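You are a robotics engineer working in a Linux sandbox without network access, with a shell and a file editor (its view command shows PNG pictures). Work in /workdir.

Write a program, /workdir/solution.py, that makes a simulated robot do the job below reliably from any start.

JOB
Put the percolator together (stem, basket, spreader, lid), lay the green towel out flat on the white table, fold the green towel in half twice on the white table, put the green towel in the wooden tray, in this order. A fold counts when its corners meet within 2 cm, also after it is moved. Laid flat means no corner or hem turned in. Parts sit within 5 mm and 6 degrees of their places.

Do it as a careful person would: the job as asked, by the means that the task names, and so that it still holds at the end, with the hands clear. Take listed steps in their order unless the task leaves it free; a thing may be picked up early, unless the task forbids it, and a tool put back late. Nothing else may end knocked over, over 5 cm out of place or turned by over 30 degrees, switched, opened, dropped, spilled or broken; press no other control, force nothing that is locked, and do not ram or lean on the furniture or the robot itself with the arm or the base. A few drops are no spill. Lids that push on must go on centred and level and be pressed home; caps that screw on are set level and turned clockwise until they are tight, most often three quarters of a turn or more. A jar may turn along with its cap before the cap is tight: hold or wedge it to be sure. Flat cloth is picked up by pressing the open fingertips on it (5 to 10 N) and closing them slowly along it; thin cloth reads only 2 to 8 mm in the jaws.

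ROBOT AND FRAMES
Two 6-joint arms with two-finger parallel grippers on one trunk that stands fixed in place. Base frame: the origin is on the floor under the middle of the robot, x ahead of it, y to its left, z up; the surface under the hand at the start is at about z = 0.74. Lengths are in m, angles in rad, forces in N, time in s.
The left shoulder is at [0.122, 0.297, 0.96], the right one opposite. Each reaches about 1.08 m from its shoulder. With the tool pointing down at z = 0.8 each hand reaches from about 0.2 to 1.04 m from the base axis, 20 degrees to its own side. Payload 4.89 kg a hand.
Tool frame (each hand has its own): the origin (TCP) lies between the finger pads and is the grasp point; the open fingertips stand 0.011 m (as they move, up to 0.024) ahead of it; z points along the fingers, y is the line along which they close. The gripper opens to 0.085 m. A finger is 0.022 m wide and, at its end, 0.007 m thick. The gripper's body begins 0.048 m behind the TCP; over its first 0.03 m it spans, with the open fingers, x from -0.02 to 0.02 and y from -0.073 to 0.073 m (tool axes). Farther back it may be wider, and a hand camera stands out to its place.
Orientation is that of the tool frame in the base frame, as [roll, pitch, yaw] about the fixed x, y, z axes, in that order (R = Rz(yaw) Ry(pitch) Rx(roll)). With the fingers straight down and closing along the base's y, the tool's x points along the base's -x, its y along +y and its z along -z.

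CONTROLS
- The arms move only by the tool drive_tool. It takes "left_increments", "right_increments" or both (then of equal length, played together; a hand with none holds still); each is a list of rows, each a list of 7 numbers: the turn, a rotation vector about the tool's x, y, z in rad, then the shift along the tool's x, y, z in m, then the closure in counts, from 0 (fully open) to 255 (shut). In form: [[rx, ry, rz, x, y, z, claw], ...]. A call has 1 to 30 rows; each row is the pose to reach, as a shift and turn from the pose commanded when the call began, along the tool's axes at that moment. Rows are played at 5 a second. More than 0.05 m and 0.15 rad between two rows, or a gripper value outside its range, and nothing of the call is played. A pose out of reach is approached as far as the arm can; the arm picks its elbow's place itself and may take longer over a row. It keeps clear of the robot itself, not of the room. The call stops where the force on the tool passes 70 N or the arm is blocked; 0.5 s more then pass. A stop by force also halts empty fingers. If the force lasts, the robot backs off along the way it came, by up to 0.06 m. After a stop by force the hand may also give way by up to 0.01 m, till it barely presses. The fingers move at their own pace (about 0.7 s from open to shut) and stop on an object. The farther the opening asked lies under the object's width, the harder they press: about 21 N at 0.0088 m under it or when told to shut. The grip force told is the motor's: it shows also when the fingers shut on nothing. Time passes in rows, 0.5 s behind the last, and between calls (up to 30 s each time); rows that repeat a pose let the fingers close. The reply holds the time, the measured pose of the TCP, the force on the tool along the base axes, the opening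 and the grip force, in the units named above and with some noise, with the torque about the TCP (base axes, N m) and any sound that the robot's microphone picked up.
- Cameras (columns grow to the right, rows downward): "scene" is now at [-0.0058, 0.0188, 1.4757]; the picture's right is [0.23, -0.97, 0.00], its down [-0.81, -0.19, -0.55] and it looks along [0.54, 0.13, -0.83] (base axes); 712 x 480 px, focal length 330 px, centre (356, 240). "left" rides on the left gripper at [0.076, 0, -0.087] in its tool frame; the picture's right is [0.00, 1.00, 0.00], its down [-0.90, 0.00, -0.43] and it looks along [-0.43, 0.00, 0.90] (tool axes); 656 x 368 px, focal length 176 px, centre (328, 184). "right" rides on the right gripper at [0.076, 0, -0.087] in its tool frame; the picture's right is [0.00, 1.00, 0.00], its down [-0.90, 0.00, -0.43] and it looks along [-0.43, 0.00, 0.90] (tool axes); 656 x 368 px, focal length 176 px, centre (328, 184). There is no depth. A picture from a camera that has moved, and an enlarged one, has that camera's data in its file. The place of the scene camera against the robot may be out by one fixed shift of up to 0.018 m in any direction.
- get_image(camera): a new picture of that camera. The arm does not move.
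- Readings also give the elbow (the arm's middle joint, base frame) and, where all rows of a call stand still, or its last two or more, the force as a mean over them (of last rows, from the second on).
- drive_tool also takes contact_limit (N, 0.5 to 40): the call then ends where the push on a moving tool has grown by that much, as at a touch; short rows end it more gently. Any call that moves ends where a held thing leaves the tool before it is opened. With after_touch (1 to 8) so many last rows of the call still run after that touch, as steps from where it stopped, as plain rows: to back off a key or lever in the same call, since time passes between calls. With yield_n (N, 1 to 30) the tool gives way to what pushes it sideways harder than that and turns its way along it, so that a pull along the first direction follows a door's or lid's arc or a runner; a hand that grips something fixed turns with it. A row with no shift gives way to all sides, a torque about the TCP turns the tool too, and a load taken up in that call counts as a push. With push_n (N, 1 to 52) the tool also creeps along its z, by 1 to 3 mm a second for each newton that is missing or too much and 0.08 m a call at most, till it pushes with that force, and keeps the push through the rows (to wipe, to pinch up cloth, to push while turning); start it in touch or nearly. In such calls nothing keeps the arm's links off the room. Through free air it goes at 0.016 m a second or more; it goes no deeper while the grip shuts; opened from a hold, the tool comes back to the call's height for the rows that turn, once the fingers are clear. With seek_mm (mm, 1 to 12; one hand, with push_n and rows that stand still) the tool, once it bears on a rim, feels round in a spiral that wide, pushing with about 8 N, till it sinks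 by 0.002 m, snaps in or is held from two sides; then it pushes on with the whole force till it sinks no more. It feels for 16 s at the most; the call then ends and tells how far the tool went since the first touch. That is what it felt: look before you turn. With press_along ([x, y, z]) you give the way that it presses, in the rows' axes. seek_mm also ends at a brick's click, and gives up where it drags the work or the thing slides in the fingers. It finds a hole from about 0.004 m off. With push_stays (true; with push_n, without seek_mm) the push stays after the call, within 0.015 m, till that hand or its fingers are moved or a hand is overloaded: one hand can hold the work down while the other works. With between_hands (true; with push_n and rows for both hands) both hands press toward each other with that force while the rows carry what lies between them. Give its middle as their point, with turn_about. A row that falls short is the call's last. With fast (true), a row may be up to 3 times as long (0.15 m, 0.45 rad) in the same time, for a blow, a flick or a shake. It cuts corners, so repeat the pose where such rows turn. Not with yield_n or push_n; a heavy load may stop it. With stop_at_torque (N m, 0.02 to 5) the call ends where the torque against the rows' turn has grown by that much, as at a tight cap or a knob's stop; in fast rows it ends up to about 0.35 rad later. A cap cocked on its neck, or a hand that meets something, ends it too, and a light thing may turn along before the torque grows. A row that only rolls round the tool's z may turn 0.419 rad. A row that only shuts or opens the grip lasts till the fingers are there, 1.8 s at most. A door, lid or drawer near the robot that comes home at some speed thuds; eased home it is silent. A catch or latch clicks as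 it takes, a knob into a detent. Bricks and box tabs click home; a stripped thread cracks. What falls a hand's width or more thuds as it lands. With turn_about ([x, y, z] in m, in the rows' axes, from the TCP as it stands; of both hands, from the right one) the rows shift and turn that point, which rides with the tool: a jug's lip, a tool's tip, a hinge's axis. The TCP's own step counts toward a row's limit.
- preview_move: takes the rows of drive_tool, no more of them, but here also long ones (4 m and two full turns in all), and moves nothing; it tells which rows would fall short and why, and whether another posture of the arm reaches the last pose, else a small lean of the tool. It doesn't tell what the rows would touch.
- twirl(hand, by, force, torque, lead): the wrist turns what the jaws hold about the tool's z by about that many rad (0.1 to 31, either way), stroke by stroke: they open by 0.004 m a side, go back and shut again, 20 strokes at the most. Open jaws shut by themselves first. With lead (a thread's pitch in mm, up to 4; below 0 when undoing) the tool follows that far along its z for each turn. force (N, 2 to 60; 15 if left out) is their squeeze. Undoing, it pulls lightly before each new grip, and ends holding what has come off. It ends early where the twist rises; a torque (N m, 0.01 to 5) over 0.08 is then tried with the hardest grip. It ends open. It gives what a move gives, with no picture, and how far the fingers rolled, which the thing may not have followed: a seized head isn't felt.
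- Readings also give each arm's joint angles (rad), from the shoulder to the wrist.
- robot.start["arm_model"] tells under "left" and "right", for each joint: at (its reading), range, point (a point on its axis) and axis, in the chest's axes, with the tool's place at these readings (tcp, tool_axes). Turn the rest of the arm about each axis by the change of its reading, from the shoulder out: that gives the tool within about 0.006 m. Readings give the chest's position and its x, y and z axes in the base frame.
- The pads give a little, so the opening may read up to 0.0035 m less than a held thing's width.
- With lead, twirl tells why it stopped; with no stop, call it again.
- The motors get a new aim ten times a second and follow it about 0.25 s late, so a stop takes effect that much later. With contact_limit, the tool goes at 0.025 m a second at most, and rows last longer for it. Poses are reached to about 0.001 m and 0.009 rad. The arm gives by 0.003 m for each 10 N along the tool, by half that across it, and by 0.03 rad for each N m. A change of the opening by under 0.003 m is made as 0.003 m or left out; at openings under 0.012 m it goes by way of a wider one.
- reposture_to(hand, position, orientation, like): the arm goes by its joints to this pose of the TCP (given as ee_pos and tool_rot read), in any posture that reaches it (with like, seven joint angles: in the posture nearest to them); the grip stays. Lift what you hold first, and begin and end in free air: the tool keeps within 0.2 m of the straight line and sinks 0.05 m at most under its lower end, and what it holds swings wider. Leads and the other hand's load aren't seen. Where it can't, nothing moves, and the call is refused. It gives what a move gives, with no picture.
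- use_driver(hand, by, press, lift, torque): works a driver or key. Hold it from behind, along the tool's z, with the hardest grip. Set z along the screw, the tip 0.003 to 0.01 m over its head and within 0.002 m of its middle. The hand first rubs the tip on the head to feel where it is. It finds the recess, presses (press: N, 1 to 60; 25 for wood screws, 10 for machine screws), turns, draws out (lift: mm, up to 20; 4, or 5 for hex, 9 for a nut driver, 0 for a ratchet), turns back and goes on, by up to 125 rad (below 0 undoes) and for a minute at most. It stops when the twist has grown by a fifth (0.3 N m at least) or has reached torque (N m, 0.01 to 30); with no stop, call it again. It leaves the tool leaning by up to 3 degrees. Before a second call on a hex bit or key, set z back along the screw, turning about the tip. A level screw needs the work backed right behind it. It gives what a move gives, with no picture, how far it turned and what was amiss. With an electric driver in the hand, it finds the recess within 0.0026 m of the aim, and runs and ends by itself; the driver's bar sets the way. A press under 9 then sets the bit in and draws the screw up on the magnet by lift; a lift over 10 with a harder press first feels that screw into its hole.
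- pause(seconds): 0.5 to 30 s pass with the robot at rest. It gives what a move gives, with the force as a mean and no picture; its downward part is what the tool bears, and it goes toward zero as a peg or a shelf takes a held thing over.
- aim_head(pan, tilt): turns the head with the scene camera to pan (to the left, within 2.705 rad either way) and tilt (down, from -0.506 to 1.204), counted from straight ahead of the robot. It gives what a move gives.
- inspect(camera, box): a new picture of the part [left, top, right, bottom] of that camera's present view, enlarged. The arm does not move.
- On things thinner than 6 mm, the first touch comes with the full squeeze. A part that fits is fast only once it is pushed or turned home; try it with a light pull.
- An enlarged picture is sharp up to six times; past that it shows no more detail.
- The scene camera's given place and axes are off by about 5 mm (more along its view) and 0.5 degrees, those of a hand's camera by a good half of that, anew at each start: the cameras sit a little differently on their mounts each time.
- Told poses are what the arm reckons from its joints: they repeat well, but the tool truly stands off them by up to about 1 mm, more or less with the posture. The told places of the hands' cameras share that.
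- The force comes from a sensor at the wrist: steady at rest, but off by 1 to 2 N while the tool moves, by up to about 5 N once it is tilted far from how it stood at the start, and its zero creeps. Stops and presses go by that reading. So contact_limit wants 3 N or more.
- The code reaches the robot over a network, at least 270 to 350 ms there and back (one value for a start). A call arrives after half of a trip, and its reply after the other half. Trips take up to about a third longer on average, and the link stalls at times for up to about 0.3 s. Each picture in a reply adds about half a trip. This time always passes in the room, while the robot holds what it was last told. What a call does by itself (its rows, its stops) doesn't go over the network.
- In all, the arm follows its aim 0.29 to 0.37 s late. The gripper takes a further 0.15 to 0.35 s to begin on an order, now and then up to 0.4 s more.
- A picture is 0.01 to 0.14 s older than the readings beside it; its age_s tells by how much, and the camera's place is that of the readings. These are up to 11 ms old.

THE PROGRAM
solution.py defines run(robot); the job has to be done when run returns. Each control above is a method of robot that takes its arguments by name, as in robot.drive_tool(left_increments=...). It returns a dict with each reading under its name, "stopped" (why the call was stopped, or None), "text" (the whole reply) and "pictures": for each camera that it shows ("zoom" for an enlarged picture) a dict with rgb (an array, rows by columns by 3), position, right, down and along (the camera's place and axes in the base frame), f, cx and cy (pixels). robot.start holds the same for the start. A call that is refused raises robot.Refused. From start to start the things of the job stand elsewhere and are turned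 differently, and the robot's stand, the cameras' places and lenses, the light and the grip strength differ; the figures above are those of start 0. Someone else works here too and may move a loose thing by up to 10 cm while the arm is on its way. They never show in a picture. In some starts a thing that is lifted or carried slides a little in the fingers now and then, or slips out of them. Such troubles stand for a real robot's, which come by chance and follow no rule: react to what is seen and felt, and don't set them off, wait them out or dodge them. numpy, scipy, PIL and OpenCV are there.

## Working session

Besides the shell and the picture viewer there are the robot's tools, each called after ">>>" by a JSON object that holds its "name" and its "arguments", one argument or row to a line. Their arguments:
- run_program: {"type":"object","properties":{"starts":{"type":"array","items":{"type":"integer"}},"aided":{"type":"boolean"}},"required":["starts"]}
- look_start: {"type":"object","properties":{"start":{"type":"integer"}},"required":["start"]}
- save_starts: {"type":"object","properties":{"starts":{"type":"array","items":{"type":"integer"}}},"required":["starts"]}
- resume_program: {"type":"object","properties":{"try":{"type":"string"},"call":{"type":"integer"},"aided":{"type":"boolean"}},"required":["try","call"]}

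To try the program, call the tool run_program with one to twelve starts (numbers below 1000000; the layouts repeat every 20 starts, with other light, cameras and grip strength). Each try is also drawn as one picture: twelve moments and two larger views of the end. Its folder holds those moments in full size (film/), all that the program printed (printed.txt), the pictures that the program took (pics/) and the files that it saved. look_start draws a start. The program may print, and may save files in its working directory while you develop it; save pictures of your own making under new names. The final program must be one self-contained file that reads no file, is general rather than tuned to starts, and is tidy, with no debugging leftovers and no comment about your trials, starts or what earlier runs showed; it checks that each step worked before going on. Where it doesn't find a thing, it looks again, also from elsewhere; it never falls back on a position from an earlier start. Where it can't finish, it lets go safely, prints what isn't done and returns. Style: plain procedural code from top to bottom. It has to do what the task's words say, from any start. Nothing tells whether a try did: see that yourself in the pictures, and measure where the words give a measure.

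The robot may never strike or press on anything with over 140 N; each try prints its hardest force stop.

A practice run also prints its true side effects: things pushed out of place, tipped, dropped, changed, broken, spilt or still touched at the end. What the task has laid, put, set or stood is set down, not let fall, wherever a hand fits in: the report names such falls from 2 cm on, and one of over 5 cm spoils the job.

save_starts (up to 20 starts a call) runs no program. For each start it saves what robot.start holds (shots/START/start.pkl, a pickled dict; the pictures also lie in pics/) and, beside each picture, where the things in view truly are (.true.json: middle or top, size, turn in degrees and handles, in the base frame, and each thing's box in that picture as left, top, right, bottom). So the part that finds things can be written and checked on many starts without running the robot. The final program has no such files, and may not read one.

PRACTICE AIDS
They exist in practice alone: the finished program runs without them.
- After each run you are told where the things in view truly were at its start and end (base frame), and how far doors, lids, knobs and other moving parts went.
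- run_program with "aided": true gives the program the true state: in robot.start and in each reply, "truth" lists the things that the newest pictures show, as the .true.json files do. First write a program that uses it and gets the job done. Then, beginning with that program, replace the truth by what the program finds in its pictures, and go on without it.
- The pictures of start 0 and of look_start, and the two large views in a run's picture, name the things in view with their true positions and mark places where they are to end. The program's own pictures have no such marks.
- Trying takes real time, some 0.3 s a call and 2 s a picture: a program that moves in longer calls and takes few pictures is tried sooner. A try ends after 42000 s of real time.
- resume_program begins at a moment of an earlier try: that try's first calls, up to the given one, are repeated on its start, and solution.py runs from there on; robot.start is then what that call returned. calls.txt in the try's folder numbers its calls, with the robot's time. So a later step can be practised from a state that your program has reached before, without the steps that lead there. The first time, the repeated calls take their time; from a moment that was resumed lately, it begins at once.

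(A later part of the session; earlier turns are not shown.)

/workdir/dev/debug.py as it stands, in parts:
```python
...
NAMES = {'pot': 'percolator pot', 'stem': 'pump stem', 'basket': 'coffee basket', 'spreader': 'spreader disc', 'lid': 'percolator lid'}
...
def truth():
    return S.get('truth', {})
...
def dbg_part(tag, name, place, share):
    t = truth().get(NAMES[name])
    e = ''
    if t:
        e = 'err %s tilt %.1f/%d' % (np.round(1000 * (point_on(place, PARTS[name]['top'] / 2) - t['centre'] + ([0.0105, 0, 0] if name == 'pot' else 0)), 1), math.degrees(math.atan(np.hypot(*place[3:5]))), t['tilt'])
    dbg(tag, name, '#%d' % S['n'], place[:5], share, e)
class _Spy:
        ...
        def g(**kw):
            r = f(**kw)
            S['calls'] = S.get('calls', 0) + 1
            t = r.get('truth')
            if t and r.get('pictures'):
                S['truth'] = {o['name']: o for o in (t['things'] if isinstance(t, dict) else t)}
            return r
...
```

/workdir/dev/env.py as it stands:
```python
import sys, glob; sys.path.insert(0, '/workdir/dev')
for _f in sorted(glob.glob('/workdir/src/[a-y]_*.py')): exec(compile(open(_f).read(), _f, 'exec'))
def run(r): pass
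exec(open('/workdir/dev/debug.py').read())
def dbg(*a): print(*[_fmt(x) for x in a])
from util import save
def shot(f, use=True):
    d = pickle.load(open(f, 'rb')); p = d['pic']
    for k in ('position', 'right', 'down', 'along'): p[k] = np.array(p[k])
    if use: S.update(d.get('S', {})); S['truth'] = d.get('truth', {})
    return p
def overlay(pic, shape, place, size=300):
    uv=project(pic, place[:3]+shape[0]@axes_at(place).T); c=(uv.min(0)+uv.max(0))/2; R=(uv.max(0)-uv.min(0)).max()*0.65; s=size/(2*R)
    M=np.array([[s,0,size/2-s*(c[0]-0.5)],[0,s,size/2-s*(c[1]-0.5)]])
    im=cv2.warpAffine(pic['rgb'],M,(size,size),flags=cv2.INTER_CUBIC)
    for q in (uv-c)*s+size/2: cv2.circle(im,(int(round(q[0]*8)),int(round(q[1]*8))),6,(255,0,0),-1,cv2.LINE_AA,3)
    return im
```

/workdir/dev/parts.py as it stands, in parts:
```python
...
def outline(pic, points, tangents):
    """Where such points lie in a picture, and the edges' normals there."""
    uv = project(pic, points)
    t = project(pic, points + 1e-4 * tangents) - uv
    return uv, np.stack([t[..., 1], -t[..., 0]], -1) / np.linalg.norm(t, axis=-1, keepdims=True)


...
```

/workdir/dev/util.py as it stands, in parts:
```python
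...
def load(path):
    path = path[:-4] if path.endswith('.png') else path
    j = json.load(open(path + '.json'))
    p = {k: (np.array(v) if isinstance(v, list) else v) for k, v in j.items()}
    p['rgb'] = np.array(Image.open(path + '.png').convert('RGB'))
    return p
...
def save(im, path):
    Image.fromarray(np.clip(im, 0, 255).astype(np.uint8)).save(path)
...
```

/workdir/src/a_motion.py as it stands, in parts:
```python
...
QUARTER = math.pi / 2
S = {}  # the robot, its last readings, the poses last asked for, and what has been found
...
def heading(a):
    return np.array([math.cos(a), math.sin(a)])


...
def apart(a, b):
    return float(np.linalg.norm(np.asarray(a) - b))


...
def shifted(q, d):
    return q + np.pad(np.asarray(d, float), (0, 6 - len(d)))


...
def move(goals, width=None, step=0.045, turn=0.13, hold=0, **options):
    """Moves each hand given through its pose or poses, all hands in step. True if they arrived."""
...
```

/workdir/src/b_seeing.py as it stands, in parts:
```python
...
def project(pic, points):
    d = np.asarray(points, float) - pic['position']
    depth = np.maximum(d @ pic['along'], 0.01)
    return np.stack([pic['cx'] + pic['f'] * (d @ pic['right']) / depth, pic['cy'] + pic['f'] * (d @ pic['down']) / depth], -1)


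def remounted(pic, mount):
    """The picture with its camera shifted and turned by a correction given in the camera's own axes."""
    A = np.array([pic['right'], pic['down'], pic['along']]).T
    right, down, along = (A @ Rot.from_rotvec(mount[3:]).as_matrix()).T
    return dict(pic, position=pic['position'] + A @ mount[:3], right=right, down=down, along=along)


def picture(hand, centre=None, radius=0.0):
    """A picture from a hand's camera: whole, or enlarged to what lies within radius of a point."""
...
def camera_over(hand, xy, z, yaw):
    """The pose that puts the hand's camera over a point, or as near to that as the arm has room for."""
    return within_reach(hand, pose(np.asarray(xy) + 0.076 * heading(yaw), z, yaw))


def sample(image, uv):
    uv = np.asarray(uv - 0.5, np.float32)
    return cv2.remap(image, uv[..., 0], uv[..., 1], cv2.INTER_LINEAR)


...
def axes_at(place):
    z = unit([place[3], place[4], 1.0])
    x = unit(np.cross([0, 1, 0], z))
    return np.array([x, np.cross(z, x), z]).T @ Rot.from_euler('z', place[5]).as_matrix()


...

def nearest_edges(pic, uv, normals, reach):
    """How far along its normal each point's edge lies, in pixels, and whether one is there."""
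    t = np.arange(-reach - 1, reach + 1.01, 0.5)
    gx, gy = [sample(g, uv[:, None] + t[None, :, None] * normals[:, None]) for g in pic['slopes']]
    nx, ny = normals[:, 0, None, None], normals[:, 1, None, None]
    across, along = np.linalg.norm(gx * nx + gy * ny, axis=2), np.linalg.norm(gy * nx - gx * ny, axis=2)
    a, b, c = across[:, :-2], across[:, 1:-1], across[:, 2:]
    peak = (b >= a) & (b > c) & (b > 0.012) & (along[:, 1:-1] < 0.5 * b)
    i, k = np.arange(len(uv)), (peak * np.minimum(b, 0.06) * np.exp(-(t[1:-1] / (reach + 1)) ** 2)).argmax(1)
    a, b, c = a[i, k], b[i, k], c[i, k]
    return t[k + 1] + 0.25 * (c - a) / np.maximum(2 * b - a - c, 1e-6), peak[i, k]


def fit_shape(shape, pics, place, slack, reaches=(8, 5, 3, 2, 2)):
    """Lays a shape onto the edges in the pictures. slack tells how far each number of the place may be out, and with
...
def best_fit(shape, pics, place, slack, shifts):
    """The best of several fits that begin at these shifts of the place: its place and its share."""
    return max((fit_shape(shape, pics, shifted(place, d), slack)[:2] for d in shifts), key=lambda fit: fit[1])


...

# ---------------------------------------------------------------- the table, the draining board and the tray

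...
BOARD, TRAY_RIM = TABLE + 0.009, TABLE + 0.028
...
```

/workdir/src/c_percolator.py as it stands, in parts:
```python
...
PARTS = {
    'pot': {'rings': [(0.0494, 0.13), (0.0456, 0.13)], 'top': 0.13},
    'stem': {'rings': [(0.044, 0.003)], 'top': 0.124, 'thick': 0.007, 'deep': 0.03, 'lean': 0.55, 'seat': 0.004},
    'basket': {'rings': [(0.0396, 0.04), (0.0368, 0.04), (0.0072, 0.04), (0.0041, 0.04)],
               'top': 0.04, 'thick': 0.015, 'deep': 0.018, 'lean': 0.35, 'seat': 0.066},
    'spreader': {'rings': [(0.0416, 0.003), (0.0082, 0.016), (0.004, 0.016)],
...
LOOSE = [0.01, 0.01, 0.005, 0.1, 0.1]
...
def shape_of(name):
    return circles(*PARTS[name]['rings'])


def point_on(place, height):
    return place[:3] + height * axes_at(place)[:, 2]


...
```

>>> {"name": "run_program", "arguments": {
  "starts": [0,18,6],
  "aided": true
}}

```text
start 0: the program ran to its end; ended at 121 s after 69 calls; force stops 0; side effects: none; picture: runs/040_start0/film.png
truly, at the start (base frame, m): pump stem middle [0.611, 0.65, 0.811], turned 152.0 degrees; coffee basket middle [0.445, 0.648, 0.769], turned 88.0 degrees; spreader disc middle [0.333, 0.6, 0.757], turned -102.0 degrees; percolator lid middle [0.339, 0.403, 0.765], turned -118.0 degrees; green towel middle [0.541, 0.255, 0.757], its own corners [[0.518, 0.381, 0.741], [0.453, 0.284, 0.741], [0.621, 0.194, 0.741], [0.587, 0.373, 0.741]], 31% lying open; white table top [0.675, 0.145, 0.74], turned -90.0 degrees; linen tray top [0.554, -0.25, 0.745], turned -73.0 degrees; percolator pot middle [0.546, 0.485, 0.814], turned -90.0 degrees; draining board middle [0.475, 0.545, 0.744], turned -90.0 degrees; wooden tray middle [0.554, -0.25, 0.754], turned -73.0 degrees
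truly, at the end (base frame, m): pump stem middle [0.534, 0.483, 0.815], turned 165.0 degrees; coffee basket middle [0.445, 0.648, 0.769], turned 88.0 degrees; spreader disc middle [0.333, 0.6, 0.757], turned -102.0 degrees; percolator lid middle [0.339, 0.403, 0.765], turned -118.0 degrees; green towel middle [0.541, 0.255, 0.757], its own corners [[0.518, 0.381, 0.741], [0.453, 0.284, 0.741], [0.621, 0.194, 0.741], [0.587, 0.373, 0.741]], 31% lying open; white table top [0.675, 0.145, 0.74], turned -90.0 degrees; linen tray top [0.554, -0.25, 0.745], turned -73.0 degrees; draining board middle [0.475, 0.545, 0.744], turned -90.0 degrees; percolator pot middle [0.546, 0.485, 0.814], turned -90.0 degrees; wooden tray middle [0.554, -0.25, 0.754], turned -73.0 degrees
t)
  File "solution.py", line 612, in put_in
    goal = carrying_to(q0, held, shifted(seat_of(name, hover), offset))
                                 ~~~~~~~^^^^^^^^^^^^^^^^^^^^^^^^^^^^^^
  File "solution.py", line 70, in shifted
    return q + np.pad(np.asarray(d, float), (0, 6 - len(d)))
                                                    ~~~^^^
TypeError: object of type 'NoneType' has no len()

start 18: the program ran to its end; ended at 133 s after 76 calls; force stops 0; side effects: pc basket is still touched; picture: runs/040_start18/film.png
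truly, at the start (base frame, m): pump stem middle [0.687, 0.534, 0.809], turned 48.0 degrees; coffee basket middle [0.543, 0.45, 0.769], turned 179.0 degrees; spreader disc middle [0.424, 0.511, 0.757], turned -7.0 degrees; percolator lid middle [0.395, 0.353, 0.767], turned 2.0 degrees; green towel middle [0.591, 0.105, 0.757], its own corners [[0.568, 0.231, 0.741], [0.503, 0.134, 0.741], [0.671, 0.044, 0.741], [0.637, 0.223, 0.741]], 31% lying open; white table top [0.725, -0.005, 0.74], turned -90.0 degrees; linen tray top [0.627, -0.396, 0.745], turned -75.0 degrees; percolator pot middle [0.596, 0.335, 0.814], turned -90.0 degrees; draining board middle [0.525, 0.395, 0.744], turned -90.0 degrees; wooden tray middle [0.627, -0.396, 0.754], turned -75.0 degrees
truly, at the end (base frame, m): pump stem middle [0.628, 0.436, 0.811], turned 35.0 degrees; coffee basket middle [0.538, 0.45, 0.789], turned -180.0 degrees; spreader disc middle [0.424, 0.511, 0.757], turned -7.0 degrees; percolator lid middle [0.395, 0.353, 0.767], turned 2.0 degrees; green towel middle [0.591, 0.105, 0.757], its own corners [[0.568, 0.231, 0.741], [0.503, 0.134, 0.741], [0.671, 0.044, 0.741], [0.637, 0.223, 0.741]], 31% lying open; white table top [0.725, -0.005, 0.74], turned -90.0 degrees; linen tray top [0.627, -0.396, 0.745], turned -75.0 degrees; draining board middle [0.525, 0.395, 0.744], turned -90.0 degrees; percolator pot middle [0.581, 0.332, 0.814], turned -130.0 degrees; wooden tray middle [0.627, -0.396, 0.754], turned -75.0 degrees
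t)
  File "solution.py", line 612, in put_in
    goal = carrying_to(q0, held, shifted(seat_of(name, hover), offset))
                                 ~~~~~~~^^^^^^^^^^^^^^^^^^^^^^^^^^^^^^
  File "solution.py", line 70, in shifted
    return q + np.pad(np.asarray(d, float), (0, 6 - len(d)))
                                                    ~~~^^^
TypeError: object of type 'NoneType' has no len()

start 6: the program ran to its end; ended at 135 s after 74 calls; force stops 0; side effects: pc basket is still touched; picture: runs/040_start6/film.png
truly, at the start (base frame, m): pump stem middle [0.697, 0.618, 0.811], turned -133.0 degrees; coffee basket middle [0.531, 0.682, 0.767], turned 149.0 degrees; spreader disc middle [0.408, 0.672, 0.757], turned -102.0 degrees; percolator lid middle [0.372, 0.437, 0.765], turned -134.0 degrees; green towel middle [0.591, 0.255, 0.757], its own corners [[0.567, 0.382, 0.741], [0.503, 0.284, 0.741], [0.671, 0.194, 0.741], [0.637, 0.373, 0.741]], 31% lying open; white table top [0.725, 0.145, 0.74], turned -90.0 degrees; linen tray top [0.528, -0.253, 0.745], turned -115.0 degrees; percolator pot middle [0.595, 0.485, 0.814], turned -90.0 degrees; draining board middle [0.525, 0.545, 0.744], turned -90.0 degrees; wooden tray middle [0.528, -0.253, 0.754], turned -115.0 degrees
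truly, at the end (base frame, m): pump stem middle [0.612, 0.586, 0.811], turned -134.0 degrees; coffee basket middle [0.53, 0.69, 0.786], turned 151.0 degrees; spreader disc middle [0.408, 0.672, 0.757], turned -102.0 degrees; percolator lid middle [0.372, 0.437, 0.765], turned -134.0 degrees; green towel middle [0.591, 0.255, 0.757], its own corners [[0.567, 0.382, 0.741], [0.503, 0.284, 0.741], [0.671, 0.194, 0.741], [0.637, 0.373, 0.741]], 31% lying open; white table top [0.725, 0.145, 0.74], turned -90.0 degrees; linen tray top [0.528, -0.253, 0.745], turned -115.0 degrees; draining board middle [0.525, 0.545, 0.744], turned -90.0 degrees; percolator pot middle [0.607, 0.476, 0.814], turned -111.0 degrees; wooden tray middle [0.528, -0.253, 0.754], turned -115.0 degrees
t)
  File "solution.py", line 612, in put_in
    goal = carrying_to(q0, held, shifted(seat_of(name, hover), offset))
                                 ~~~~~~~^^^^^^^^^^^^^^^^^^^^^^^^^^^^^^
  File "solution.py", line 70, in shifted
    return q + np.pad(np.asarray(d, float), (0, 6 - len(d)))
                                                    ~~~^^^
TypeError: object of type 'NoneType' has no len()
```

```bash
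cd /workdir; for d in runs/040_*; do echo == $d; cut -c1-190 $d/log.txt; done
```

```text
== runs/040_start0
  3    3 survey (table 0.425 [0.6675 0.1425] 0.000) (board 0.640 [0.4775 0.5445] 0.000) (tray 0.939 [ 0.5535 -0.2475] 0.262)
 12   21   overview spreader [0.3345 0.5975] 0.965
 12   21   overview basket [0.4465 0.6455] 0.919
 12   21   overview pot [0.5345 0.4815] 0.840
 12   21   overview lid [0.3445 0.4055] 0.677
 12   21   overview stem [0.6085 0.6455] 0.660
 16   28 located pot #8 [0.525  0.4775 0.7451 0.087  0.0485] 0.680 err [-4.9 -4.4 -4.2] tilt 5.7/0
 28   48 calibrated left [ 0.5253  0.4789  0.7451  0.087   0.0485 -0.0064] 0.524 [-0.0041  0.0017  0.0022  0.0218  0.0227  0.0106]
 33   63 located stem #16 [0.6146 0.6516 0.7441 0.0699 0.0176] 0.692 err [ 7.9  2.7 -5.1] tilt 4.1/0
 33   63   grip stem -1.571 0.110 0.110 0.031
 35   67   before the grip stem #17 [0.6144 0.6521 0.7441 0.0699 0.0176] 0.302 err [ 7.7  3.2 -5.1] tilt 4.1/0
 41   79   in hand [ 0.0006  0.0008  0.0003 -0.0326 -0.025   0.    ] 0.756 pot [-0.0008  0.0025] 0.377
 43   83   stopped: stopped in row 5 (left hand): the force on the tool changed by as much as was asked; the commanded pose now li
 43   83   lowered to [0.0112 0.0069 0.1284] (-0.900 0.500 1.100)
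 45   84   in hand [-0.0002  0.0001  0.0002 -0.0029 -0.0025  0.    ] 0.733 pot [ 0.001  -0.0004] 0.148
 47   88   stopped: stopped in row 5 (left hand): the force on the tool changed by as much as was asked; the commanded pose now li
 47   88   lowered to [0.0121 0.0064 0.1286] (0.000 0.200 0.900)
 49   90   in hand [ 0.0002  0.0001 -0.0004 -0.001  -0.0015  0.    ] 0.733 pot [-0.0013  0.0024] 0.393
 51   94   stopped: stopped in row 5 (left hand): the force on the tool changed by as much as was asked; the commanded pose now li
 51   94   lowered to [0.0119 0.0071 0.1283] (-0.100 0.300 0.800)
 53   96   in hand [-0.0002 -0.0001  0.0004  0.0004  0.0011  0.    ] 0.721 pot [ 0.0013 -0.    ] 0.158
 55  100   stopped: stopped in row 5 (left hand): the force on the tool changed by as much as was asked; the commanded pose now li
 55  100   lowered to [0.0115 0.0052 0.1289] (0.100 0.500 0.800)
 57  103 put stem False
 61  109 located stem #23 [0.5398 0.4875 0.7515 0.1005 0.0592] 0.605 err [12.   8.1 -2. ] tilt 6.7/0
 63  111   rod [-0.002  -0.0021  0.    ] 0.341 pot [-0.0005  0.0002] 0.705
 67  117 located basket #26 [0.4458 0.6486 0.7443 0.0488 0.0059] 0.653 err [ 1.8  0.7 -4.7] tilt 2.8/0
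 67  117   grip basket -1.571 0.000 0.000 0.033
 69  120   before the grip basket #27 [0.4444 0.649  0.7443 0.0488 0.0059] 0.158 err [ 0.4  1.2 -4.7] tilt 2.8/0
 69  120 Traceback (most recent call last):
  File "solution.py", line 696, in run
    _run(_Spy(robot))
    ~~~~^^^^^^^^^^^^^
  File "solution.py", line 656, in run
    assemble()
    ~~~~~~~~^^
  File "solution.py", line 645, in assemble
    ok = put_in(name, held, offset)
  File "solution.py", line 612, in put_in
    goal = carrying_to(q0, held, shifted(seat_of(name, hover), offset))
                                 ~~~~~~~^^^^^^^^^^^^^^^^^^^^^^^^^^^^^^
  File "solution.py", line 70, in shifted
    return q + np.pad(np.asarray(d, float), (0, 6 - len(d)))
                                                    ~~~^^^
TypeError: object of type 'NoneType' has no len()

 69  120 real time 113
== runs/040_start18
  3    2 survey (table 0.383 [ 0.7125 -0.0075] 0.000) (board 0.670 [0.5185 0.3905] 0.000) (tray 0.865 [ 0.6225 -0.3895] 0.262)
 12   19   overview basket [0.5395 0.4555] 1.027
 12   19   overview pot [0.5815 0.3395] 0.996
 12   19   overview spreader [0.4195 0.5155] 0.932
 12   19   overview lid [0.3895 0.3575] 0.661
 12   19   overview stem [0.6835 0.5255] 0.601
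 16   25 located pot #8 [ 0.5949  0.3285  0.753  -0.1082  0.1069] 0.552 err [2.5 0.4 3.3] tilt 8.6/0
 28   43 calibrated left [ 0.5957  0.3243  0.753  -0.1082  0.1069  0.0223] 0.457 [ 0.003   0.0009  0.005  -0.0038  0.0001 -0.0042]
 33   57 located stem #16 [ 0.6853  0.5215  0.75   -0.0114  0.1242] 0.657 err [-2.4 -4.9  2.5] tilt 7.1/11
 33   57   grip stem -1.571 0.550 0.550 0.031
 35   60   before the grip stem #17 [ 0.6861  0.5223  0.75   -0.0114  0.1242] 0.430 err [-1.6 -4.   2.5] tilt 7.1/11
 41   73   in hand [-0.0001  0.0018  0.0049 -0.0251 -0.0448  0.    ] 0.744 pot [0.0001 0.0005] 0.257
 43   77   stopped: stopped in row 3 (left hand): the force on the tool changed by as much as was asked; the commanded pose now li
 43   77   lowered to [-0.0152  0.0155  0.1329] (-0.600 -0.300 -0.400)
 45   78   in hand [-0.0035  0.0123  0.0208 -0.368  -0.0966  0.    ] 0.605 pot [-0.0009 -0.0009] 0.180
 48   86   stopped: stopped in row 4 (left hand): the force on the tool changed by as much as was asked; the commanded pose now li
 48   86   lowered to [-0.0106  0.0112  0.1049] (-0.400 -0.100 0.900)
 50   87   in hand [ 0.0014 -0.0054  0.0097 -0.2133 -0.1073  0.    ] 0.186 pot [0.0003 0.002 ] 0.158
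 53   95   stopped: stopped in row 6 (left hand): the force on the tool changed by as much as was asked; the commanded pose now li
 53   95   lowered to [-0.0103  0.0096  0.0922] (0.200 0.000 0.500)
 55   96   in hand [-0.0023  0.0018 -0.0117  0.1657 -0.1051  0.    ] 0.593 pot [-0.0004  0.0009] 0.137
 58  105   stopped: stopped in row 15 (left hand): the force on the tool changed by as much as was asked; the commanded pose now l
 58  105   lowered to [-0.0051  0.005   0.0517] (-0.500 -0.100 0.400)
 60  108 put stem False
 64  114 located stem #23 [ 0.5701  0.3381  0.7616 -0.1285 -0.0111] 0.750 err [-83.8 -94.6  -0.9] tilt 7.4/27
 66  116   rod [0.0009 0.0006 0.    ] 0.195 pot [0.0004 0.0001] 0.180
 70  121 located basket #26 [ 0.5421  0.4504  0.7534 -0.1167  0.0099] 0.552 err [-0.2  0.6  4.2] tilt 6.7/0
 70  121   grip basket -1.571 0.000 0.000 0.028
 72  124   before the grip basket #27 [ 0.5426  0.4506  0.7534 -0.1167  0.0099] 0.302 err [0.2 0.8 4.2] tilt 6.7/0
 76  132 Traceback (most recent call last):
  File "solution.py", line 696, in run
    _run(_Spy(robot))
    ~~~~^^^^^^^^^^^^^
  File "solution.py", line 656, in run
    assemble()
    ~~~~~~~~^^
  File "solution.py", line 645, in assemble
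    ok = put_in(name, held, offset)
  File "solution.py", line 612, in put_in
    goal = carrying_to(q0, held, shifted(seat_of(name, hover), offset))
                                 ~~~~~~~^^^^^^^^^^^^^^^^^^^^^^^^^^^^^^
  File "solution.py", line 70, in shifted
    return q + np.pad(np.asarray(d, float), (0, 6 - len(d)))
                                                    ~~~^^^
TypeError: object of type 'NoneType' has no len()

 76  132 real time 137
== runs/040_start6
  3    3 survey (table 0.312 [0.7125 0.1525] 0.000) (board 0.601 [0.5185 0.5465] 0.000) (tray 0.938 [ 0.5305 -0.2495] -0.419)
 12   21   overview pot [0.5855 0.4895] 0.996
 12   21   overview basket [0.5295 0.6915] 0.914
 12   21   overview stem [0.6955 0.6235] 0.822
 12   21   overview spreader [0.4055 0.6755] 0.811
 12   21   overview lid [0.3695 0.4435] 0.797
 16   27 located pot #8 [ 0.5978  0.4856  0.7536 -0.1154  0.0551] 0.541 err [5.8 4.2 4.1] tilt 7.3/0
 28   45 calibrated left [ 0.5968  0.4802  0.7536 -0.1154  0.0551  0.0535] 0.534 [ 0.0016  0.0031  0.0052  0.0042 -0.0097  0.0098]
 33   60 located stem #16 [ 0.6949  0.619   0.7537 -0.0953 -0.0718] 0.651 err [-8.  -3.4  4.2] tilt 6.8/0
 33   60   grip stem -1.571 0.000 0.000 0.066
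 35   64   before the grip stem #17 [ 0.6942  0.619   0.7537 -0.0953 -0.0718] 0.453 err [-8.6 -3.4  4.2] tilt 6.8/0
 41   76   in hand [-0.0025  0.0017  0.0026  0.0237  0.067   0.    ] 0.860 pot [0.0019 0.0007] 0.311
 44   86   stopped: stopped in row 19 (left hand): the force on the tool changed by as much as was asked; the commanded pose now l
 44   86   lowered to [-0.003   0.0017  0.029 ] (0.300 0.100 0.000)
 46   88   in hand [ 0.0009 -0.0001  0.0003 -0.0028 -0.0025  0.    ] 0.895 pot [ 0.0005 -0.0001] 0.148
 48   91   stopped: stopped in row 3 (left hand): the force on the tool changed by as much as was asked; the commanded pose now li
 48   91   lowered to [-0.0144  0.0075  0.1313] (0.100 -0.400 0.700)
 50   93   in hand [-0.0002 -0.0001 -0.0001 -0.0005  0.0019  0.    ] 0.884 pot [-0.0001  0.0004] 0.153
 52   97   stopped: stopped in row 3 (left hand): the force on the tool changed by as much as was asked; the commanded pose now li
 52   97   lowered to [-0.0149  0.0077  0.1307] (-0.300 -0.300 0.400)
 54   98   in hand [-0.0002  0.0001  0.0004  0.0015 -0.0007  0.    ] 0.919 pot [ 0.0003 -0.0001] 0.164
 56  102   stopped: stopped in row 3 (left hand): the force on the tool changed by as much as was asked; the commanded pose now li
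 56  102   lowered to [-0.0152  0.0068  0.1313] (-0.200 -0.300 0.600)
 58  105 put stem False
 62  111 located stem #23 [ 0.5994  0.4812  0.757   0.1433 -0.1609] 0.291 err [  33.1  -17.6 -123.4] tilt 12.2/0
 64  113   rod [-0.0032 -0.0002 -0.    ] 0.293 pot [ 0.0003 -0.0011] 0.246
 68  119 located basket #26 [0.5264 0.6855 0.7513 0.0769 0.1361] 0.572 err [-1.1  1.2  5.1] tilt 8.9/10
 68  119   grip basket 0.785 -0.210 0.281 0.024
 70  126   before the grip basket #27 [0.5261 0.6846 0.7513 0.0769 0.1361] 0.342 err [-1.4  0.3  5.1] tilt 8.9/10
 74  134 Traceback (most recent call last):
  File "solution.py", line 696, in run
    _run(_Spy(robot))
    ~~~~^^^^^^^^^^^^^
  File "solution.py", line 656, in run
    assemble()
    ~~~~~~~~^^
  File "solution.py", line 645, in assemble
    ok = put_in(name, held, offset)
  File "solution.py", line 612, in put_in
    goal = carrying_to(q0, held, shifted(seat_of(name, hover), offset))
                                 ~~~~~~~^^^^^^^^^^^^^^^^^^^^^^^^^^^^^^
  File "solution.py", line 70, in shifted
    return q + np.pad(np.asarray(d, float), (0, 6 - len(d)))
                                                    ~~~^^^
TypeError: object of type 'NoneType' has no len()

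 74  134 real time 126
```

```bash
cd /workdir; cat > tmp/q.py <<'E'
exec(open('/workdir/dev/env.py').read())
ims=[]
for s in (0,18,6):
    d='runs/040_start%d/'%s
    pics=[shot(d+'shot%03d.pkl'%n) for n in range(9,15)]
    c=np.array(truth()['percolator pot']['centre'][:2])-[0.0105,0]
    for slack in ([0.01,0.01,0,0,0,0],[0.01,0.01,0,0.03,0.03,0],[0.01,0.01,0.002,0,0,0]):
      for off in ((0.004,0.005),(-0.006,-0.004))[:2 if slack[2:]==[0]*4 else 1]:
        t=time.time()
        pl,sh,m=fit_shape(shape_of('pot'),pics,np.array([*(c+off),BOARD,0,0,0]),slack+[0.003]*3+[0.006]*3,(20,14,8,5,3,2,2))
        print(s,pl[:2]-c,pl[2:5],'%.2f'%sh,m,'%.1f'%(time.time()-t))
        if slack[2:]==[0]*4: keep=pl,m
    pl,m=keep
    if s==18: ims.append(np.hstack([overlay(remounted(p,m),shape_of('pot'),pl,220) for p in pics]))
    old=(shot(d+'shot015.pkl'),S['mount']['left'])[1]
    for name,ns in (('stem',(15,16)),('basket',(25,26))):
        P=[shot(d+'shot%03d.pkl'%n) for n in ns]
        P=[remounted(remounted(remounted(p,np.r_[0,0,0,-old[3:]]),np.r_[-old[:3],0,0,0]),m) for p in P]
        t=truth()[NAMES[name]]; g=np.array([*t['centre'][:2],BOARD,0,0,0]); height=PARTS[name]['rings'][0][1]
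        if s==18 and name=='stem': g[1]-=0.012
        tilts = [np.zeros(5)] + [[*(-height * 0.17 * heading(a)), 0, *(0.17 * heading(a))] for a in np.arange(4) * QUARTER]
        S['n']=ns[0]; dbg_part('  ',name,*best_fit(shape_of(name),P,g,LOOSE,tilts))
p=shot('runs/040_start0/shot024.pkl'); ims.append(np.hstack([p['rgb'],shot('runs/040_start18/shot017.pkl')['rgb'],np.zeros((368,8,3),np.uint8)]))
save(np.vstack(ims),'tmp/a.png')
E
python3 tmp/q.py
```

```text
0 [-0.0007  0.0002] [0.749 0.    0.   ] 0.61 [-0.0004  0.0038 -0.0024  0.0177  0.009  -0.0055] 0.3
0 [-0.0007  0.0002] [0.749 0.    0.   ] 0.61 [-0.0004  0.0039 -0.0024  0.0179  0.0087 -0.0054] 0.2
0 [-0.0025  0.0003] [ 0.749   0.016  -0.0012] 0.61 [-0.0004  0.0055 -0.0019  0.0249  0.0086 -0.0067] 0.3
0 [-0.0002  0.0004] [0.5625 0.     0.    ] 0.64 [-0.0006 -0.0752  0.1664  0.0214  0.0101 -0.0084] 0.2
   stem #15 [ 0.6098  0.6501  0.7499 -0.1799 -0.0144] 0.663 err [-12.1  -0.8  -0. ] tilt 10.2/0
   basket #25 [ 0.4492  0.6472  0.7503 -0.1323  0.0137] 0.572 err [ 1.5 -0.5  1.1] tilt 7.6/0
18 [0.0003 0.0016] [0.749 0.    0.   ] 0.42 [ 0.0011 -0.0009  0.0032 -0.0134  0.0105 -0.0042] 0.2
18 [-0.0031 -0.0002] [0.749 0.    0.   ] 0.38 [ 0.009   0.0032  0.0024  0.0049 -0.0306 -0.0063] 0.2
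18 [-0.0025  0.0035] [ 0.749   0.0214 -0.0149] 0.44 [ 0.0009 -0.0016  0.0034 -0.0155  0.0118 -0.0048] 0.3
18 [0.0003 0.0016] [0.7496 0.     0.    ] 0.42 [ 0.0011 -0.0007  0.0026 -0.0134  0.0106 -0.0041] 0.3
   stem #15 [ 0.6833  0.523   0.7545 -0.0052  0.0683] 0.622 err [-4.1 -6.8  7.4] tilt 3.9/11
   basket #25 [ 0.5348  0.4557  0.7555  0.0958 -0.154 ] 0.465 err [-3.3  2.7  6.2] tilt 10.3/0
6 [0.0017 0.0018] [0.749 0.    0.   ] 0.46 [-0.0015  0.0005  0.0039 -0.0092  0.0076  0.0052] 0.2
6 [-0.0019 -0.0008] [0.749 0.    0.   ] 0.37 [ 0.0084  0.0047  0.004   0.0197 -0.0476  0.0318] 0.3
6 [-0.0085 -0.0044] [0.749  0.0824 0.0497] 0.49 [-0.0007 -0.0005  0.007  -0.0049  0.0041  0.0001] 0.3
6 [0.0017 0.0019] [0.7512 0.     0.    ] 0.45 [-0.0015  0.0015  0.0019 -0.0087  0.0076  0.0051] 0.2
   stem #15 [ 0.695   0.6207  0.7558  0.0166 -0.0391] 0.529 err [-1.   0.3  6.8] tilt 2.4/0
   basket #25 [ 0.531   0.6956  0.7495 -0.033  -0.1768] 0.334 err [1.4 5.1 3.1] tilt 10.2/10
```

View /workdir/tmp/a.png

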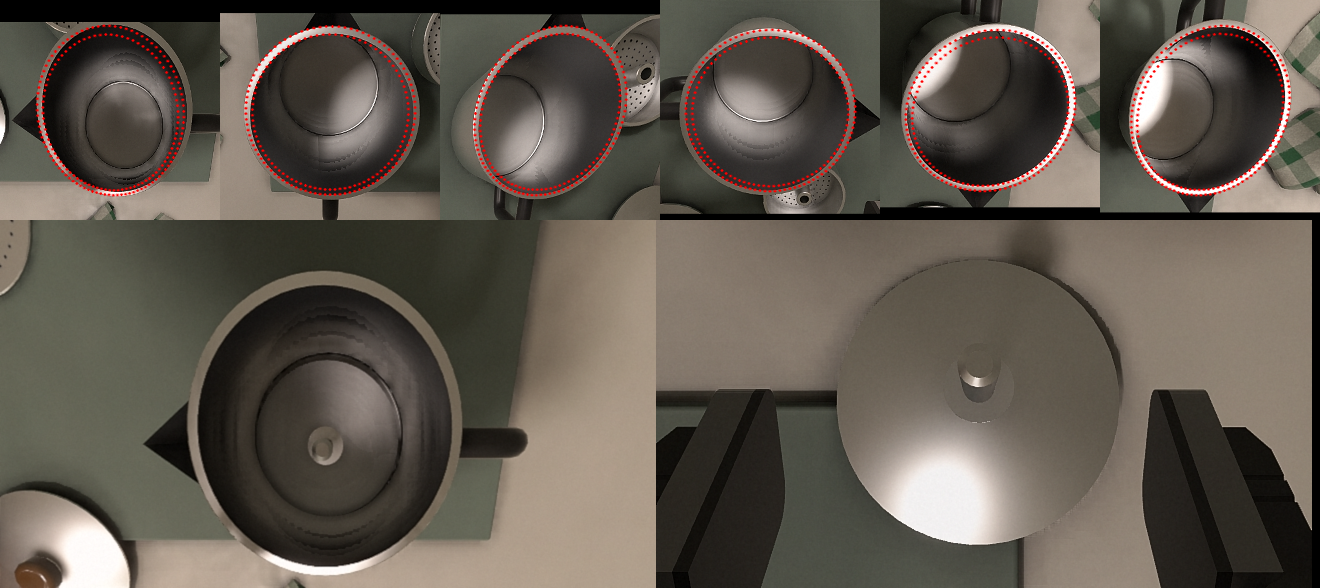

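```bash
cd /workdir; python3 - <<'E'
s=open('src/b_seeing.py').read()
a=s.index('def nearest_edges'); b=s.index('# ---------------------------------------------------------------- the table, the')
s=s[:a]+'''def outline(pic, shape, place):
    """Where a shape's points lie in a picture, and the edges' normals there."""
    uv, ahead = [project(pic, place[:3] + points @ axes_at(place).T) for points in (shape[0], shape[0] + 1e-4 * shape[1])]
    return uv, (ahead - uv)[:, ::-1] * [1, -1] / np.linalg.norm(ahead - uv, axis=1, keepdims=True)


def nearest_edges(slopes, uv, normals, reach):
    """The edge nearest to each point along its normal, and whether there is one within reach pixels."""
    t = np.arange(-reach - 1, reach + 1.01, 0.5)
    gx, gy = [sample(g, uv[:, None] + t[None, :, None] * normals[:, None]) for g in slopes]
    nx, ny = normals[:, 0, None, None], normals[:, 1, None, None]
    across, along = np.linalg.norm(gx * nx + gy * ny, axis=2), np.linalg.norm(gy * nx - gx * ny, axis=2)
    a, b, c = across[:, :-2], across[:, 1:-1], across[:, 2:]
    peak = (b >= a) & (b > c) & (b > 0.01) & (along[:, 1:-1] < 0.5 * b)
    i, k = np.arange(len(uv)), (peak * np.minimum(b, 0.06) * np.exp(-(t[1:-1] / (reach + 1)) ** 2)).argmax(1)
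    a, b, c = a[i, k], b[i, k], c[i, k]
    return uv + (t[k + 1] + 0.25 * (c - a) / np.maximum(2 * b - a - c, 1e-6))[:, None] * normals, peak[i, k]


def fit_shape(shape, pic, slopes, place, slack):
    """Lays a shape onto the edges next to it. slack tells how far each number of its place may be out.
    Gives the place and the share of the shape's points that lie on an edge."""
    spread = np.diag(np.pad(slack, (0, 6 - len(slack))))[np.flatnonzero(slack)]
    change = np.zeros(len(spread))
    for reach in (5, 3, 2, 2):
        uv, normals = outline(pic, shape, place + change @ spread)
        edges, found = nearest_edges(slopes, uv, normals, reach)

        def misses(x):
            gaps = ((outline(pic, shape, place + x @ spread)[0] - edges) * normals).sum(1)
            return np.concatenate([gaps[found], 0.5 * x])
        best = least_squares(misses, change, loss='cauchy', f_scale=0.3 * reach, max_nfev=12)
        change = best.x
    return place + change @ spread, (np.abs(best.fun[:-len(change)]) < 0.8).sum() / len(uv)


def find_shape(shape, pic, guesses, span, slack):
    """Searches a picture for a shape within span (level, upright) of some guesses at its place, and fits it."""
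    tone = np.log(cv2.GaussianBlur(pic['rgb'].astype(np.float32), (0, 0), 0.9) + 40)
    gx, gy = slopes = [cv2.Sobel(tone, cv2.CV_32F, dx, 1 - dx, scale=1 / 8) for dx in (1, 0)]
    strength = (gx * gx + gy * gy).sum(2) + 0.02 ** 2
    field = cv2.GaussianBlur(np.dstack([(gx * gx - gy * gy).sum(2) / strength, 2 * (gx * gy).sum(2) / strength]), (0, 0), 1.2)
    step = 3 * apart(pic['position'], guesses[0][:3] + shape[0].mean(0)) / pic['f']
    level, upright = [np.arange(-(s // d), s // d + 1) * d for s, d in zip(span, (step, 2.5 * step))]
    shifts = np.stack(np.meshgrid(level, level, upright), -1).reshape(-1, 3)
    starts = []
    for guess in guesses:
        nx, ny = outline(pic, shape, guess)[1].T
        points = guess[:3] + shape[0] @ axes_at(guess).T
        scores = np.concatenate([(sample(field, project(pic, points + part[:, None])) * np.stack([nx * nx - ny * ny, 2 * nx * ny], 1)).sum((1, 2))
                                 for part in np.array_split(shifts, len(shifts) // 4000 + 1)])
        starts += [(scores[k], shifted(guess, shifts[k])) for k in np.argsort(scores)[-2:]]
    starts = sorted(starts, key=lambda s: -s[0])[:5]
    return max((fit_shape(shape, pic, slopes, start, slack) for _, start in starts), key=lambda fit: fit[1])


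def calibrate(hand, shape, place, radius, views):
    """Finds how the hand's camera truly sits, from views of a level shape of known height. Gives the shape's place."""
    seen = []
    for offset, z, yaw in views:
        move({hand: camera_over(hand, place[:2] + offset, z, yaw)}, width=0.085)
        pic = picture(hand, place[:3] + shape[0].mean(0), radius)
        found, share = find_shape(shape, pic, [place], (0.014, 0.008), [0.01, 0.01, 0.01, 0.02, 0.02, 0.03])
        dbg('  view', found - place, share)
        if share > 0.45:
            seen.append((pic, *outline(pic, shape, found)))
    if len(seen) < len(views) - 1:
        return None
    spread = np.diag([0.01, 0.01, 0, 0, 0, 0.03] + [0.003] * 3 + [0.006] * 3)[[0, 1, *range(5, 12)]]

    def misses(x):
        change = x @ spread
        gaps = [((outline(remounted(pic, change[6:]), shape, place + change[:6])[0] - uv) * normals).sum(1) for pic, uv, normals in seen]
        return np.concatenate([*(g * 2 / math.sqrt(len(g)) for g in gaps), 0.7 * x])
    best = least_squares(misses, np.zeros(len(spread)))
    miss = math.sqrt((best.fun[:-len(spread)] ** 2).sum() / len(seen)) / 2
    dbg('calibrated', hand, best.x @ spread, miss)
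    if miss > 2:
        return None
    S['mount'][hand] = S['mount'][hand] + (best.x @ spread)[6:]
    return place + (best.x @ spread)[:6]


'''+s[b:]
open('src/b_seeing.py','w').write(s)
E
cat > tmp/q.py <<'E'
exec(open('/workdir/dev/env.py').read())
ims=[]
for s in (0,18,6):
    d='runs/040_start%d/'%s
    pics=[shot(d+'shot%03d.pkl'%n) for n in range(9,15)]
    c=np.array(truth()['percolator pot']['centre'][:2])-[0.0105,0]
    it=iter(pics); move=lambda *a,**k:0; picture=lambda *a:next(it); S['mount']={'left':np.zeros(6)}
    t=time.time()
    pl=calibrate('left',shape_of('pot'),np.array([*(c+[0.004,0.003]),BOARD,0,0,0]),0.07,[((0,0),1,0)]*6); m=S['mount']['left']
    print(pl[:2]-c,time.time()-t)
    if s==18: ims.append(np.hstack([overlay(remounted(p,m),shape_of('pot'),pl,220) for p in pics]))
    old=(shot(d+'shot015.pkl'),S['mount']['left'])[1]
    for name,ns in (('stem',(15,16,17)),('basket',(25,26,27))):
        P=[shot(d+'shot%03d.pkl'%n) for n in ns]
        P=[remounted(remounted(remounted(p,np.r_[0,0,0,-old[3:]]),np.r_[-old[:3],0,0,0]),m) for p in P]
        t=truth()[NAMES[name]]; g=np.array([*t['centre'][:2],BOARD,0,0,0]); height=PARTS[name]['rings'][0][1]
        if s==18 and name=='stem': g[1]-=0.012
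        tilts = [g] + [shifted(g,[*(-height * 0.17 * heading(a)), 0, *(0.17 * heading(a))]) for a in np.arange(4) * QUARTER]
        for n,p in zip(ns,P):
            t0=time.time(); S['n']=n; dbg_part('  ',name,*find_shape(shape_of(name),p,tilts,(0.02,0.004),LOOSE))
    print(time.time()-t0)
save(np.vstack(ims),'tmp/a.png')
E
python3 tmp/q.py
```

```text
  view [-0.0036 -0.0069 -0.0031 -0.0148  0.0129  0.    ] 0.962
  view [-0.0039 -0.0043 -0.002  -0.0018  0.0009 -0.    ] 0.978
  view [-0.0008 -0.0059 -0.0004 -0.006  -0.0034  0.    ] 0.978
  view [-0.0038 -0.0015 -0.0019  0.0026 -0.0047 -0.    ] 0.984
  view [-0.0062 -0.0036 -0.0019  0.0054  0.0144  0.    ] 0.989
  view [-0.0092 -0.0009 -0.0019  0.0133  0.006  -0.    ] 0.880
calibrated left [-0.0047 -0.0031  0.      0.      0.      0.0045 -0.0004  0.0017 -0.0032  0.0089  0.0095 -0.0032] 1.759
[-0.0007 -0.0001] 0.8507325649261475
   stem #15 [ 0.6132  0.6498  0.7515 -0.0271  0.0085] 0.953 err [0.5 0.3 2.4] tilt 1.6/0
   stem #16 [ 0.6106  0.6497  0.7521  0.001  -0.0244] 0.977 err [-0.4 -1.8  3. ] tilt 1.4/0
   stem #17 [ 0.6122  0.6517  0.7495 -0.0087  0.0048] 0.930 err [0.6 2.  0.5] tilt 0.6/0
   basket #25 [ 0.4477  0.6475  0.7519 -0.0143  0.0003] 0.876 err [ 2.5 -0.5  2.9] tilt 0.8/0
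   basket #26 [ 0.4445  0.6482  0.7527 -0.0044 -0.0113] 0.926 err [-0.6  0.   3.7] tilt 0.7/0
   basket #27 [ 0.4449  0.6494  0.7483 -0.0081 -0.0014] 0.688 err [-0.2  1.4 -0.7] tilt 0.5/0
0.7342050075531006
  view [-0.0081  0.0021  0.0084  0.0073 -0.0116 -0.    ] 0.825
  view [-0.0112 -0.0067  0.0088  0.0081  0.0102  0.    ] 0.945
  view [-0.0093 -0.0077  0.0106  0.0073 -0.0001 -0.    ] 0.896
  view [-0.0027 -0.008   0.0087  0.0051  0.0025 -0.    ] 0.940
  view [-0.0001  0.0012  0.0091  0.      0.0044  0.    ] 0.858
  view [-0.0021  0.0017  0.0089  0.0023  0.0006  0.    ] 0.836
calibrated left [-0.0052 -0.0028  0.      0.      0.      0.0033  0.0013  0.0006  0.0088  0.0002  0.01   -0.001 ] 1.911
[-0.0012  0.0002] 0.8602931499481201
   stem #15 [ 0.6881  0.5214  0.7503 -0.0107  0.1878] 0.872 err [ 0.4 -1.2  2.3] tilt 10.7/11
   stem #16 [ 0.6856  0.5214  0.7499 -0.0134  0.1825] 0.930 err [-2.2 -1.5  1.9] tilt 10.4/11
   stem #17 [0.6868 0.5236 0.7502 0.0488 0.0816] 0.919 err [ 2.8 -5.4  2.9] tilt 5.4/11
   basket #25 [ 0.5422  0.4503  0.7523 -0.0223 -0.0031] 0.941 err [1.8 0.2 3.3] tilt 1.3/0
   basket #26 [0.5377 0.4502 0.7529 0.0096 0.0043] 0.856 err [-2.1  0.3  3.9] tilt 0.6/0
   basket #27 [ 0.5394  0.4521  0.749  -0.0067 -0.0001] 0.738 err [-0.7  2.1  0. ] tilt 0.4/0
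0.8579423427581787
  view [-0.0063  0.0005  0.0089  0.0228  0.013   0.    ] 0.923
  view [-0.0076 -0.0167  0.007  -0.0008  0.1373 -0.0001] 0.628
  view [-0.0085 -0.0061  0.0112  0.0009  0.0033  0.    ] 0.956
  view [ 0.0049 -0.0103  0.0073 -0.0839  0.0363 -0.    ] 0.612
  view [ 0.0015 -0.0032  0.0097  0.0073  0.0078 -0.    ] 0.956
  view [ 0.0003  0.0001  0.0094  0.0063 -0.0024 -0.    ] 0.885
calibrated left [-0.0037 -0.0017  0.      0.      0.     -0.0151 -0.003  -0.0012  0.008  -0.0098  0.0093  0.0186] 2.459Traceback (most recent call last):
  File "/workdir/tmp/q.py", line 10, in <module>
    print(pl[:2]-c,time.time()-t)
          ~~^^^^
TypeError: 'NoneType' object is not subscriptable
```

```bash
cd /workdir; sed -i 's/(0.014, 0.008), \[0.01, 0.01, 0.01, 0.02, 0.02, 0.03\]/(0.014, 0.015), [0.01, 0.01, 0.01, 0.02, 0.02, 0.03]/' src/b_seeing.py; cat > tmp/q.py <<'E'
exec(open('/workdir/dev/env.py').read())
print([pickle.load(open(f'shots/{s}/start.pkl','rb'))['pictures']['scene']['f'] for s in range(6)])
for s in (0,18,6):
    d='runs/040_start%d/'%s
    old=(shot(d+'shot015.pkl'),S['mount']['left'])[1]
    obs=[]
    for name,ns in (('pot',range(7,15)),('basket',(25,26,27)),('stem',(15,16,17))):
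        if s==18 and name=='stem' or s==6 and name=='basket': continue
        for n in ns:
            p=shot(d+'shot%03d.pkl'%n)
            if n>=15: p=remounted(remounted(p,np.r_[0,0,0,-old[3:]]),np.r_[-old[:3],0,0,0])
            g=np.array([*truth()[NAMES[name]]['centre'][:2],BOARD,0,0,0]); g[0]-=0.0112*(name=='pot')
            f,sh=find_shape(shape_of(name),p,[g],(0.014,0.015),[0.01,0.01,0.01,0.02,0.02])
            if sh>0.65: obs.append((name,p,g,*outline(p,shape_of(name),f)))
    names=sorted({o[0] for o in obs})
    for mode in ('mount','f','k1','radii','all'):
        def miss(x,raw=False):
            out=[]
            for name,p,g,uv,n in obs:
                k=names.index(name); pts,tan=shape_of(name); sc=1+x[14+k]*(mode in('radii','all'))
                q=remounted(p,x[:6]); u=outline(q,(pts*[sc,sc,1],tan),shifted(g,x[8+2*k:10+2*k]))[0]
                c=np.array([p['cx'],p['cy']]); r=(u-c)/p['f']
                u=c+(u-c)*(1+x[6]*(mode in('f','all'))+x[7]*(mode in('k1','all'))*(r**2).sum(1,keepdims=True))
                out.append(((u-uv)*n).sum(1)/math.sqrt(len(u))*apart(p['position'],point_on(g,PARTS[name]['rings'][0][1]))/p['f']*1000)
            return out if raw else np.concatenate(out+[x*3])
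        b=least_squares(miss,np.zeros(17),x_scale=1e-3)
        print(s,mode,b.x[:8],b.x[14:],'mm',np.round([np.linalg.norm(o) for o in miss(b.x,True)],2))
E
python3 tmp/q.py
```

```text
[330.3, 338.7, 367.1, 332.6, 268.0, 312.6]
0 mount [ 0.0005  0.0033 -0.0032  0.0162  0.0058 -0.0074 -0.     -0.    ] [0. 0. 0.] mm [1.29 0.92 0.82 0.62 1.12 0.39 0.53 1.26 0.95 0.82 0.59 2.71 1.57 0.26]
0 f [ 0.0006  0.0032 -0.0025  0.0155  0.0056 -0.0074 -0.0043  0.    ] [0. 0. 0.] mm [1.29 0.89 0.84 0.63 1.12 0.4  0.57 1.26 0.93 0.82 0.59 2.72 1.54 0.26]
0 k1 [ 0.0002  0.0048 -0.0044  0.0229  0.0075 -0.0073 -0.      0.0182] [0. 0. 0.] mm [1.27 0.85 0.99 0.78 0.92 0.51 0.83 1.23 0.81 0.76 0.32 2.57 1.5  0.38]
0 radii [ 0.0005  0.0011 -0.0083 -0.0002  0.0047 -0.009  -0.      0.    ] [0.0324 0.0309 0.0362] mm [0.26 0.21 0.08 0.15 0.18 0.29 0.15 0.27 0.34 0.3  0.15 1.74 1.02 0.69]
0 all [ 0.0005  0.0012 -0.0081  0.0005  0.0048 -0.009  -0.0017  0.002 ] [0.0321 0.0305 0.0361] mm [0.28 0.21 0.12 0.17 0.2  0.3  0.1  0.27 0.33 0.32 0.15 1.73 1.01 0.67]
18 mount [ 0.0025  0.0021  0.0088  0.0075  0.0034 -0.0014 -0.     -0.    ] [0. 0. 0.] mm [1.25 0.85 1.05 0.66 1.22 0.45 0.85 1.02 1.   0.99 0.46]
18 f [ 0.0027  0.0018  0.0098  0.0062  0.0026 -0.0013 -0.0064  0.    ] [0. 0. 0.] mm [1.22 0.83 1.08 0.68 1.2  0.48 0.9  1.02 0.97 0.98 0.43]
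18 k1 [ 0.0022  0.0032  0.008   0.0133  0.0048 -0.0007 -0.      0.0129] [0. 0. 0.] mm [1.18 0.83 1.14 0.85 0.88 0.57 0.97 1.02 0.91 0.89 0.25]
18 radii [ 0.0022  0.0009  0.0047 -0.0042  0.0031 -0.0032 -0.     -0.    ] [0.0317 0.0292 0.    ] mm [0.16 0.13 0.12 0.17 0.14 0.2  0.07 0.23 0.11 0.18 0.11]
18 all [ 0.0022  0.0009  0.0047 -0.0042  0.0031 -0.0032 -0.      0.0001] [0.0317 0.0292 0.    ] mm [0.16 0.13 0.12 0.17 0.14 0.2  0.07 0.23 0.11 0.18 0.11]
6 mount [-0.0007  0.0021  0.0098  0.0055  0.0049  0.007  -0.     -0.    ] [0. 0. 0.] mm [1.14 1.08 0.73 0.77 1.27 0.39 0.67 1.14 0.86 0.87 0.64]
6 f [-0.0006  0.002   0.0106  0.0046  0.0044  0.007  -0.0053  0.    ] [0. 0. 0.] mm [1.13 1.06 0.77 0.78 1.24 0.41 0.72 1.13 0.84 0.85 0.63]
6 k1 [-0.0009  0.0031  0.0094  0.0103  0.0055  0.0073  0.      0.0069] [0. 0. 0.] mm [1.1  1.06 0.82 0.83 1.12 0.46 0.79 1.11 0.83 0.83 0.67]
6 radii [-0.0004  0.0017  0.0056 -0.0028  0.0018  0.0049  0.      0.    ] [0.0301 0.0221 0.    ] mm [0.13 0.2  0.13 0.12 0.14 0.18 0.1  0.25 0.17 0.12 0.11]
6 all [-0.0004  0.0016  0.0058 -0.0034  0.0016  0.0049 -0.0011 -0.0005] [0.03   0.0224 0.    ] mm [0.13 0.21 0.13 0.12 0.15 0.19 0.1  0.25 0.16 0.11 0.1 ]
```

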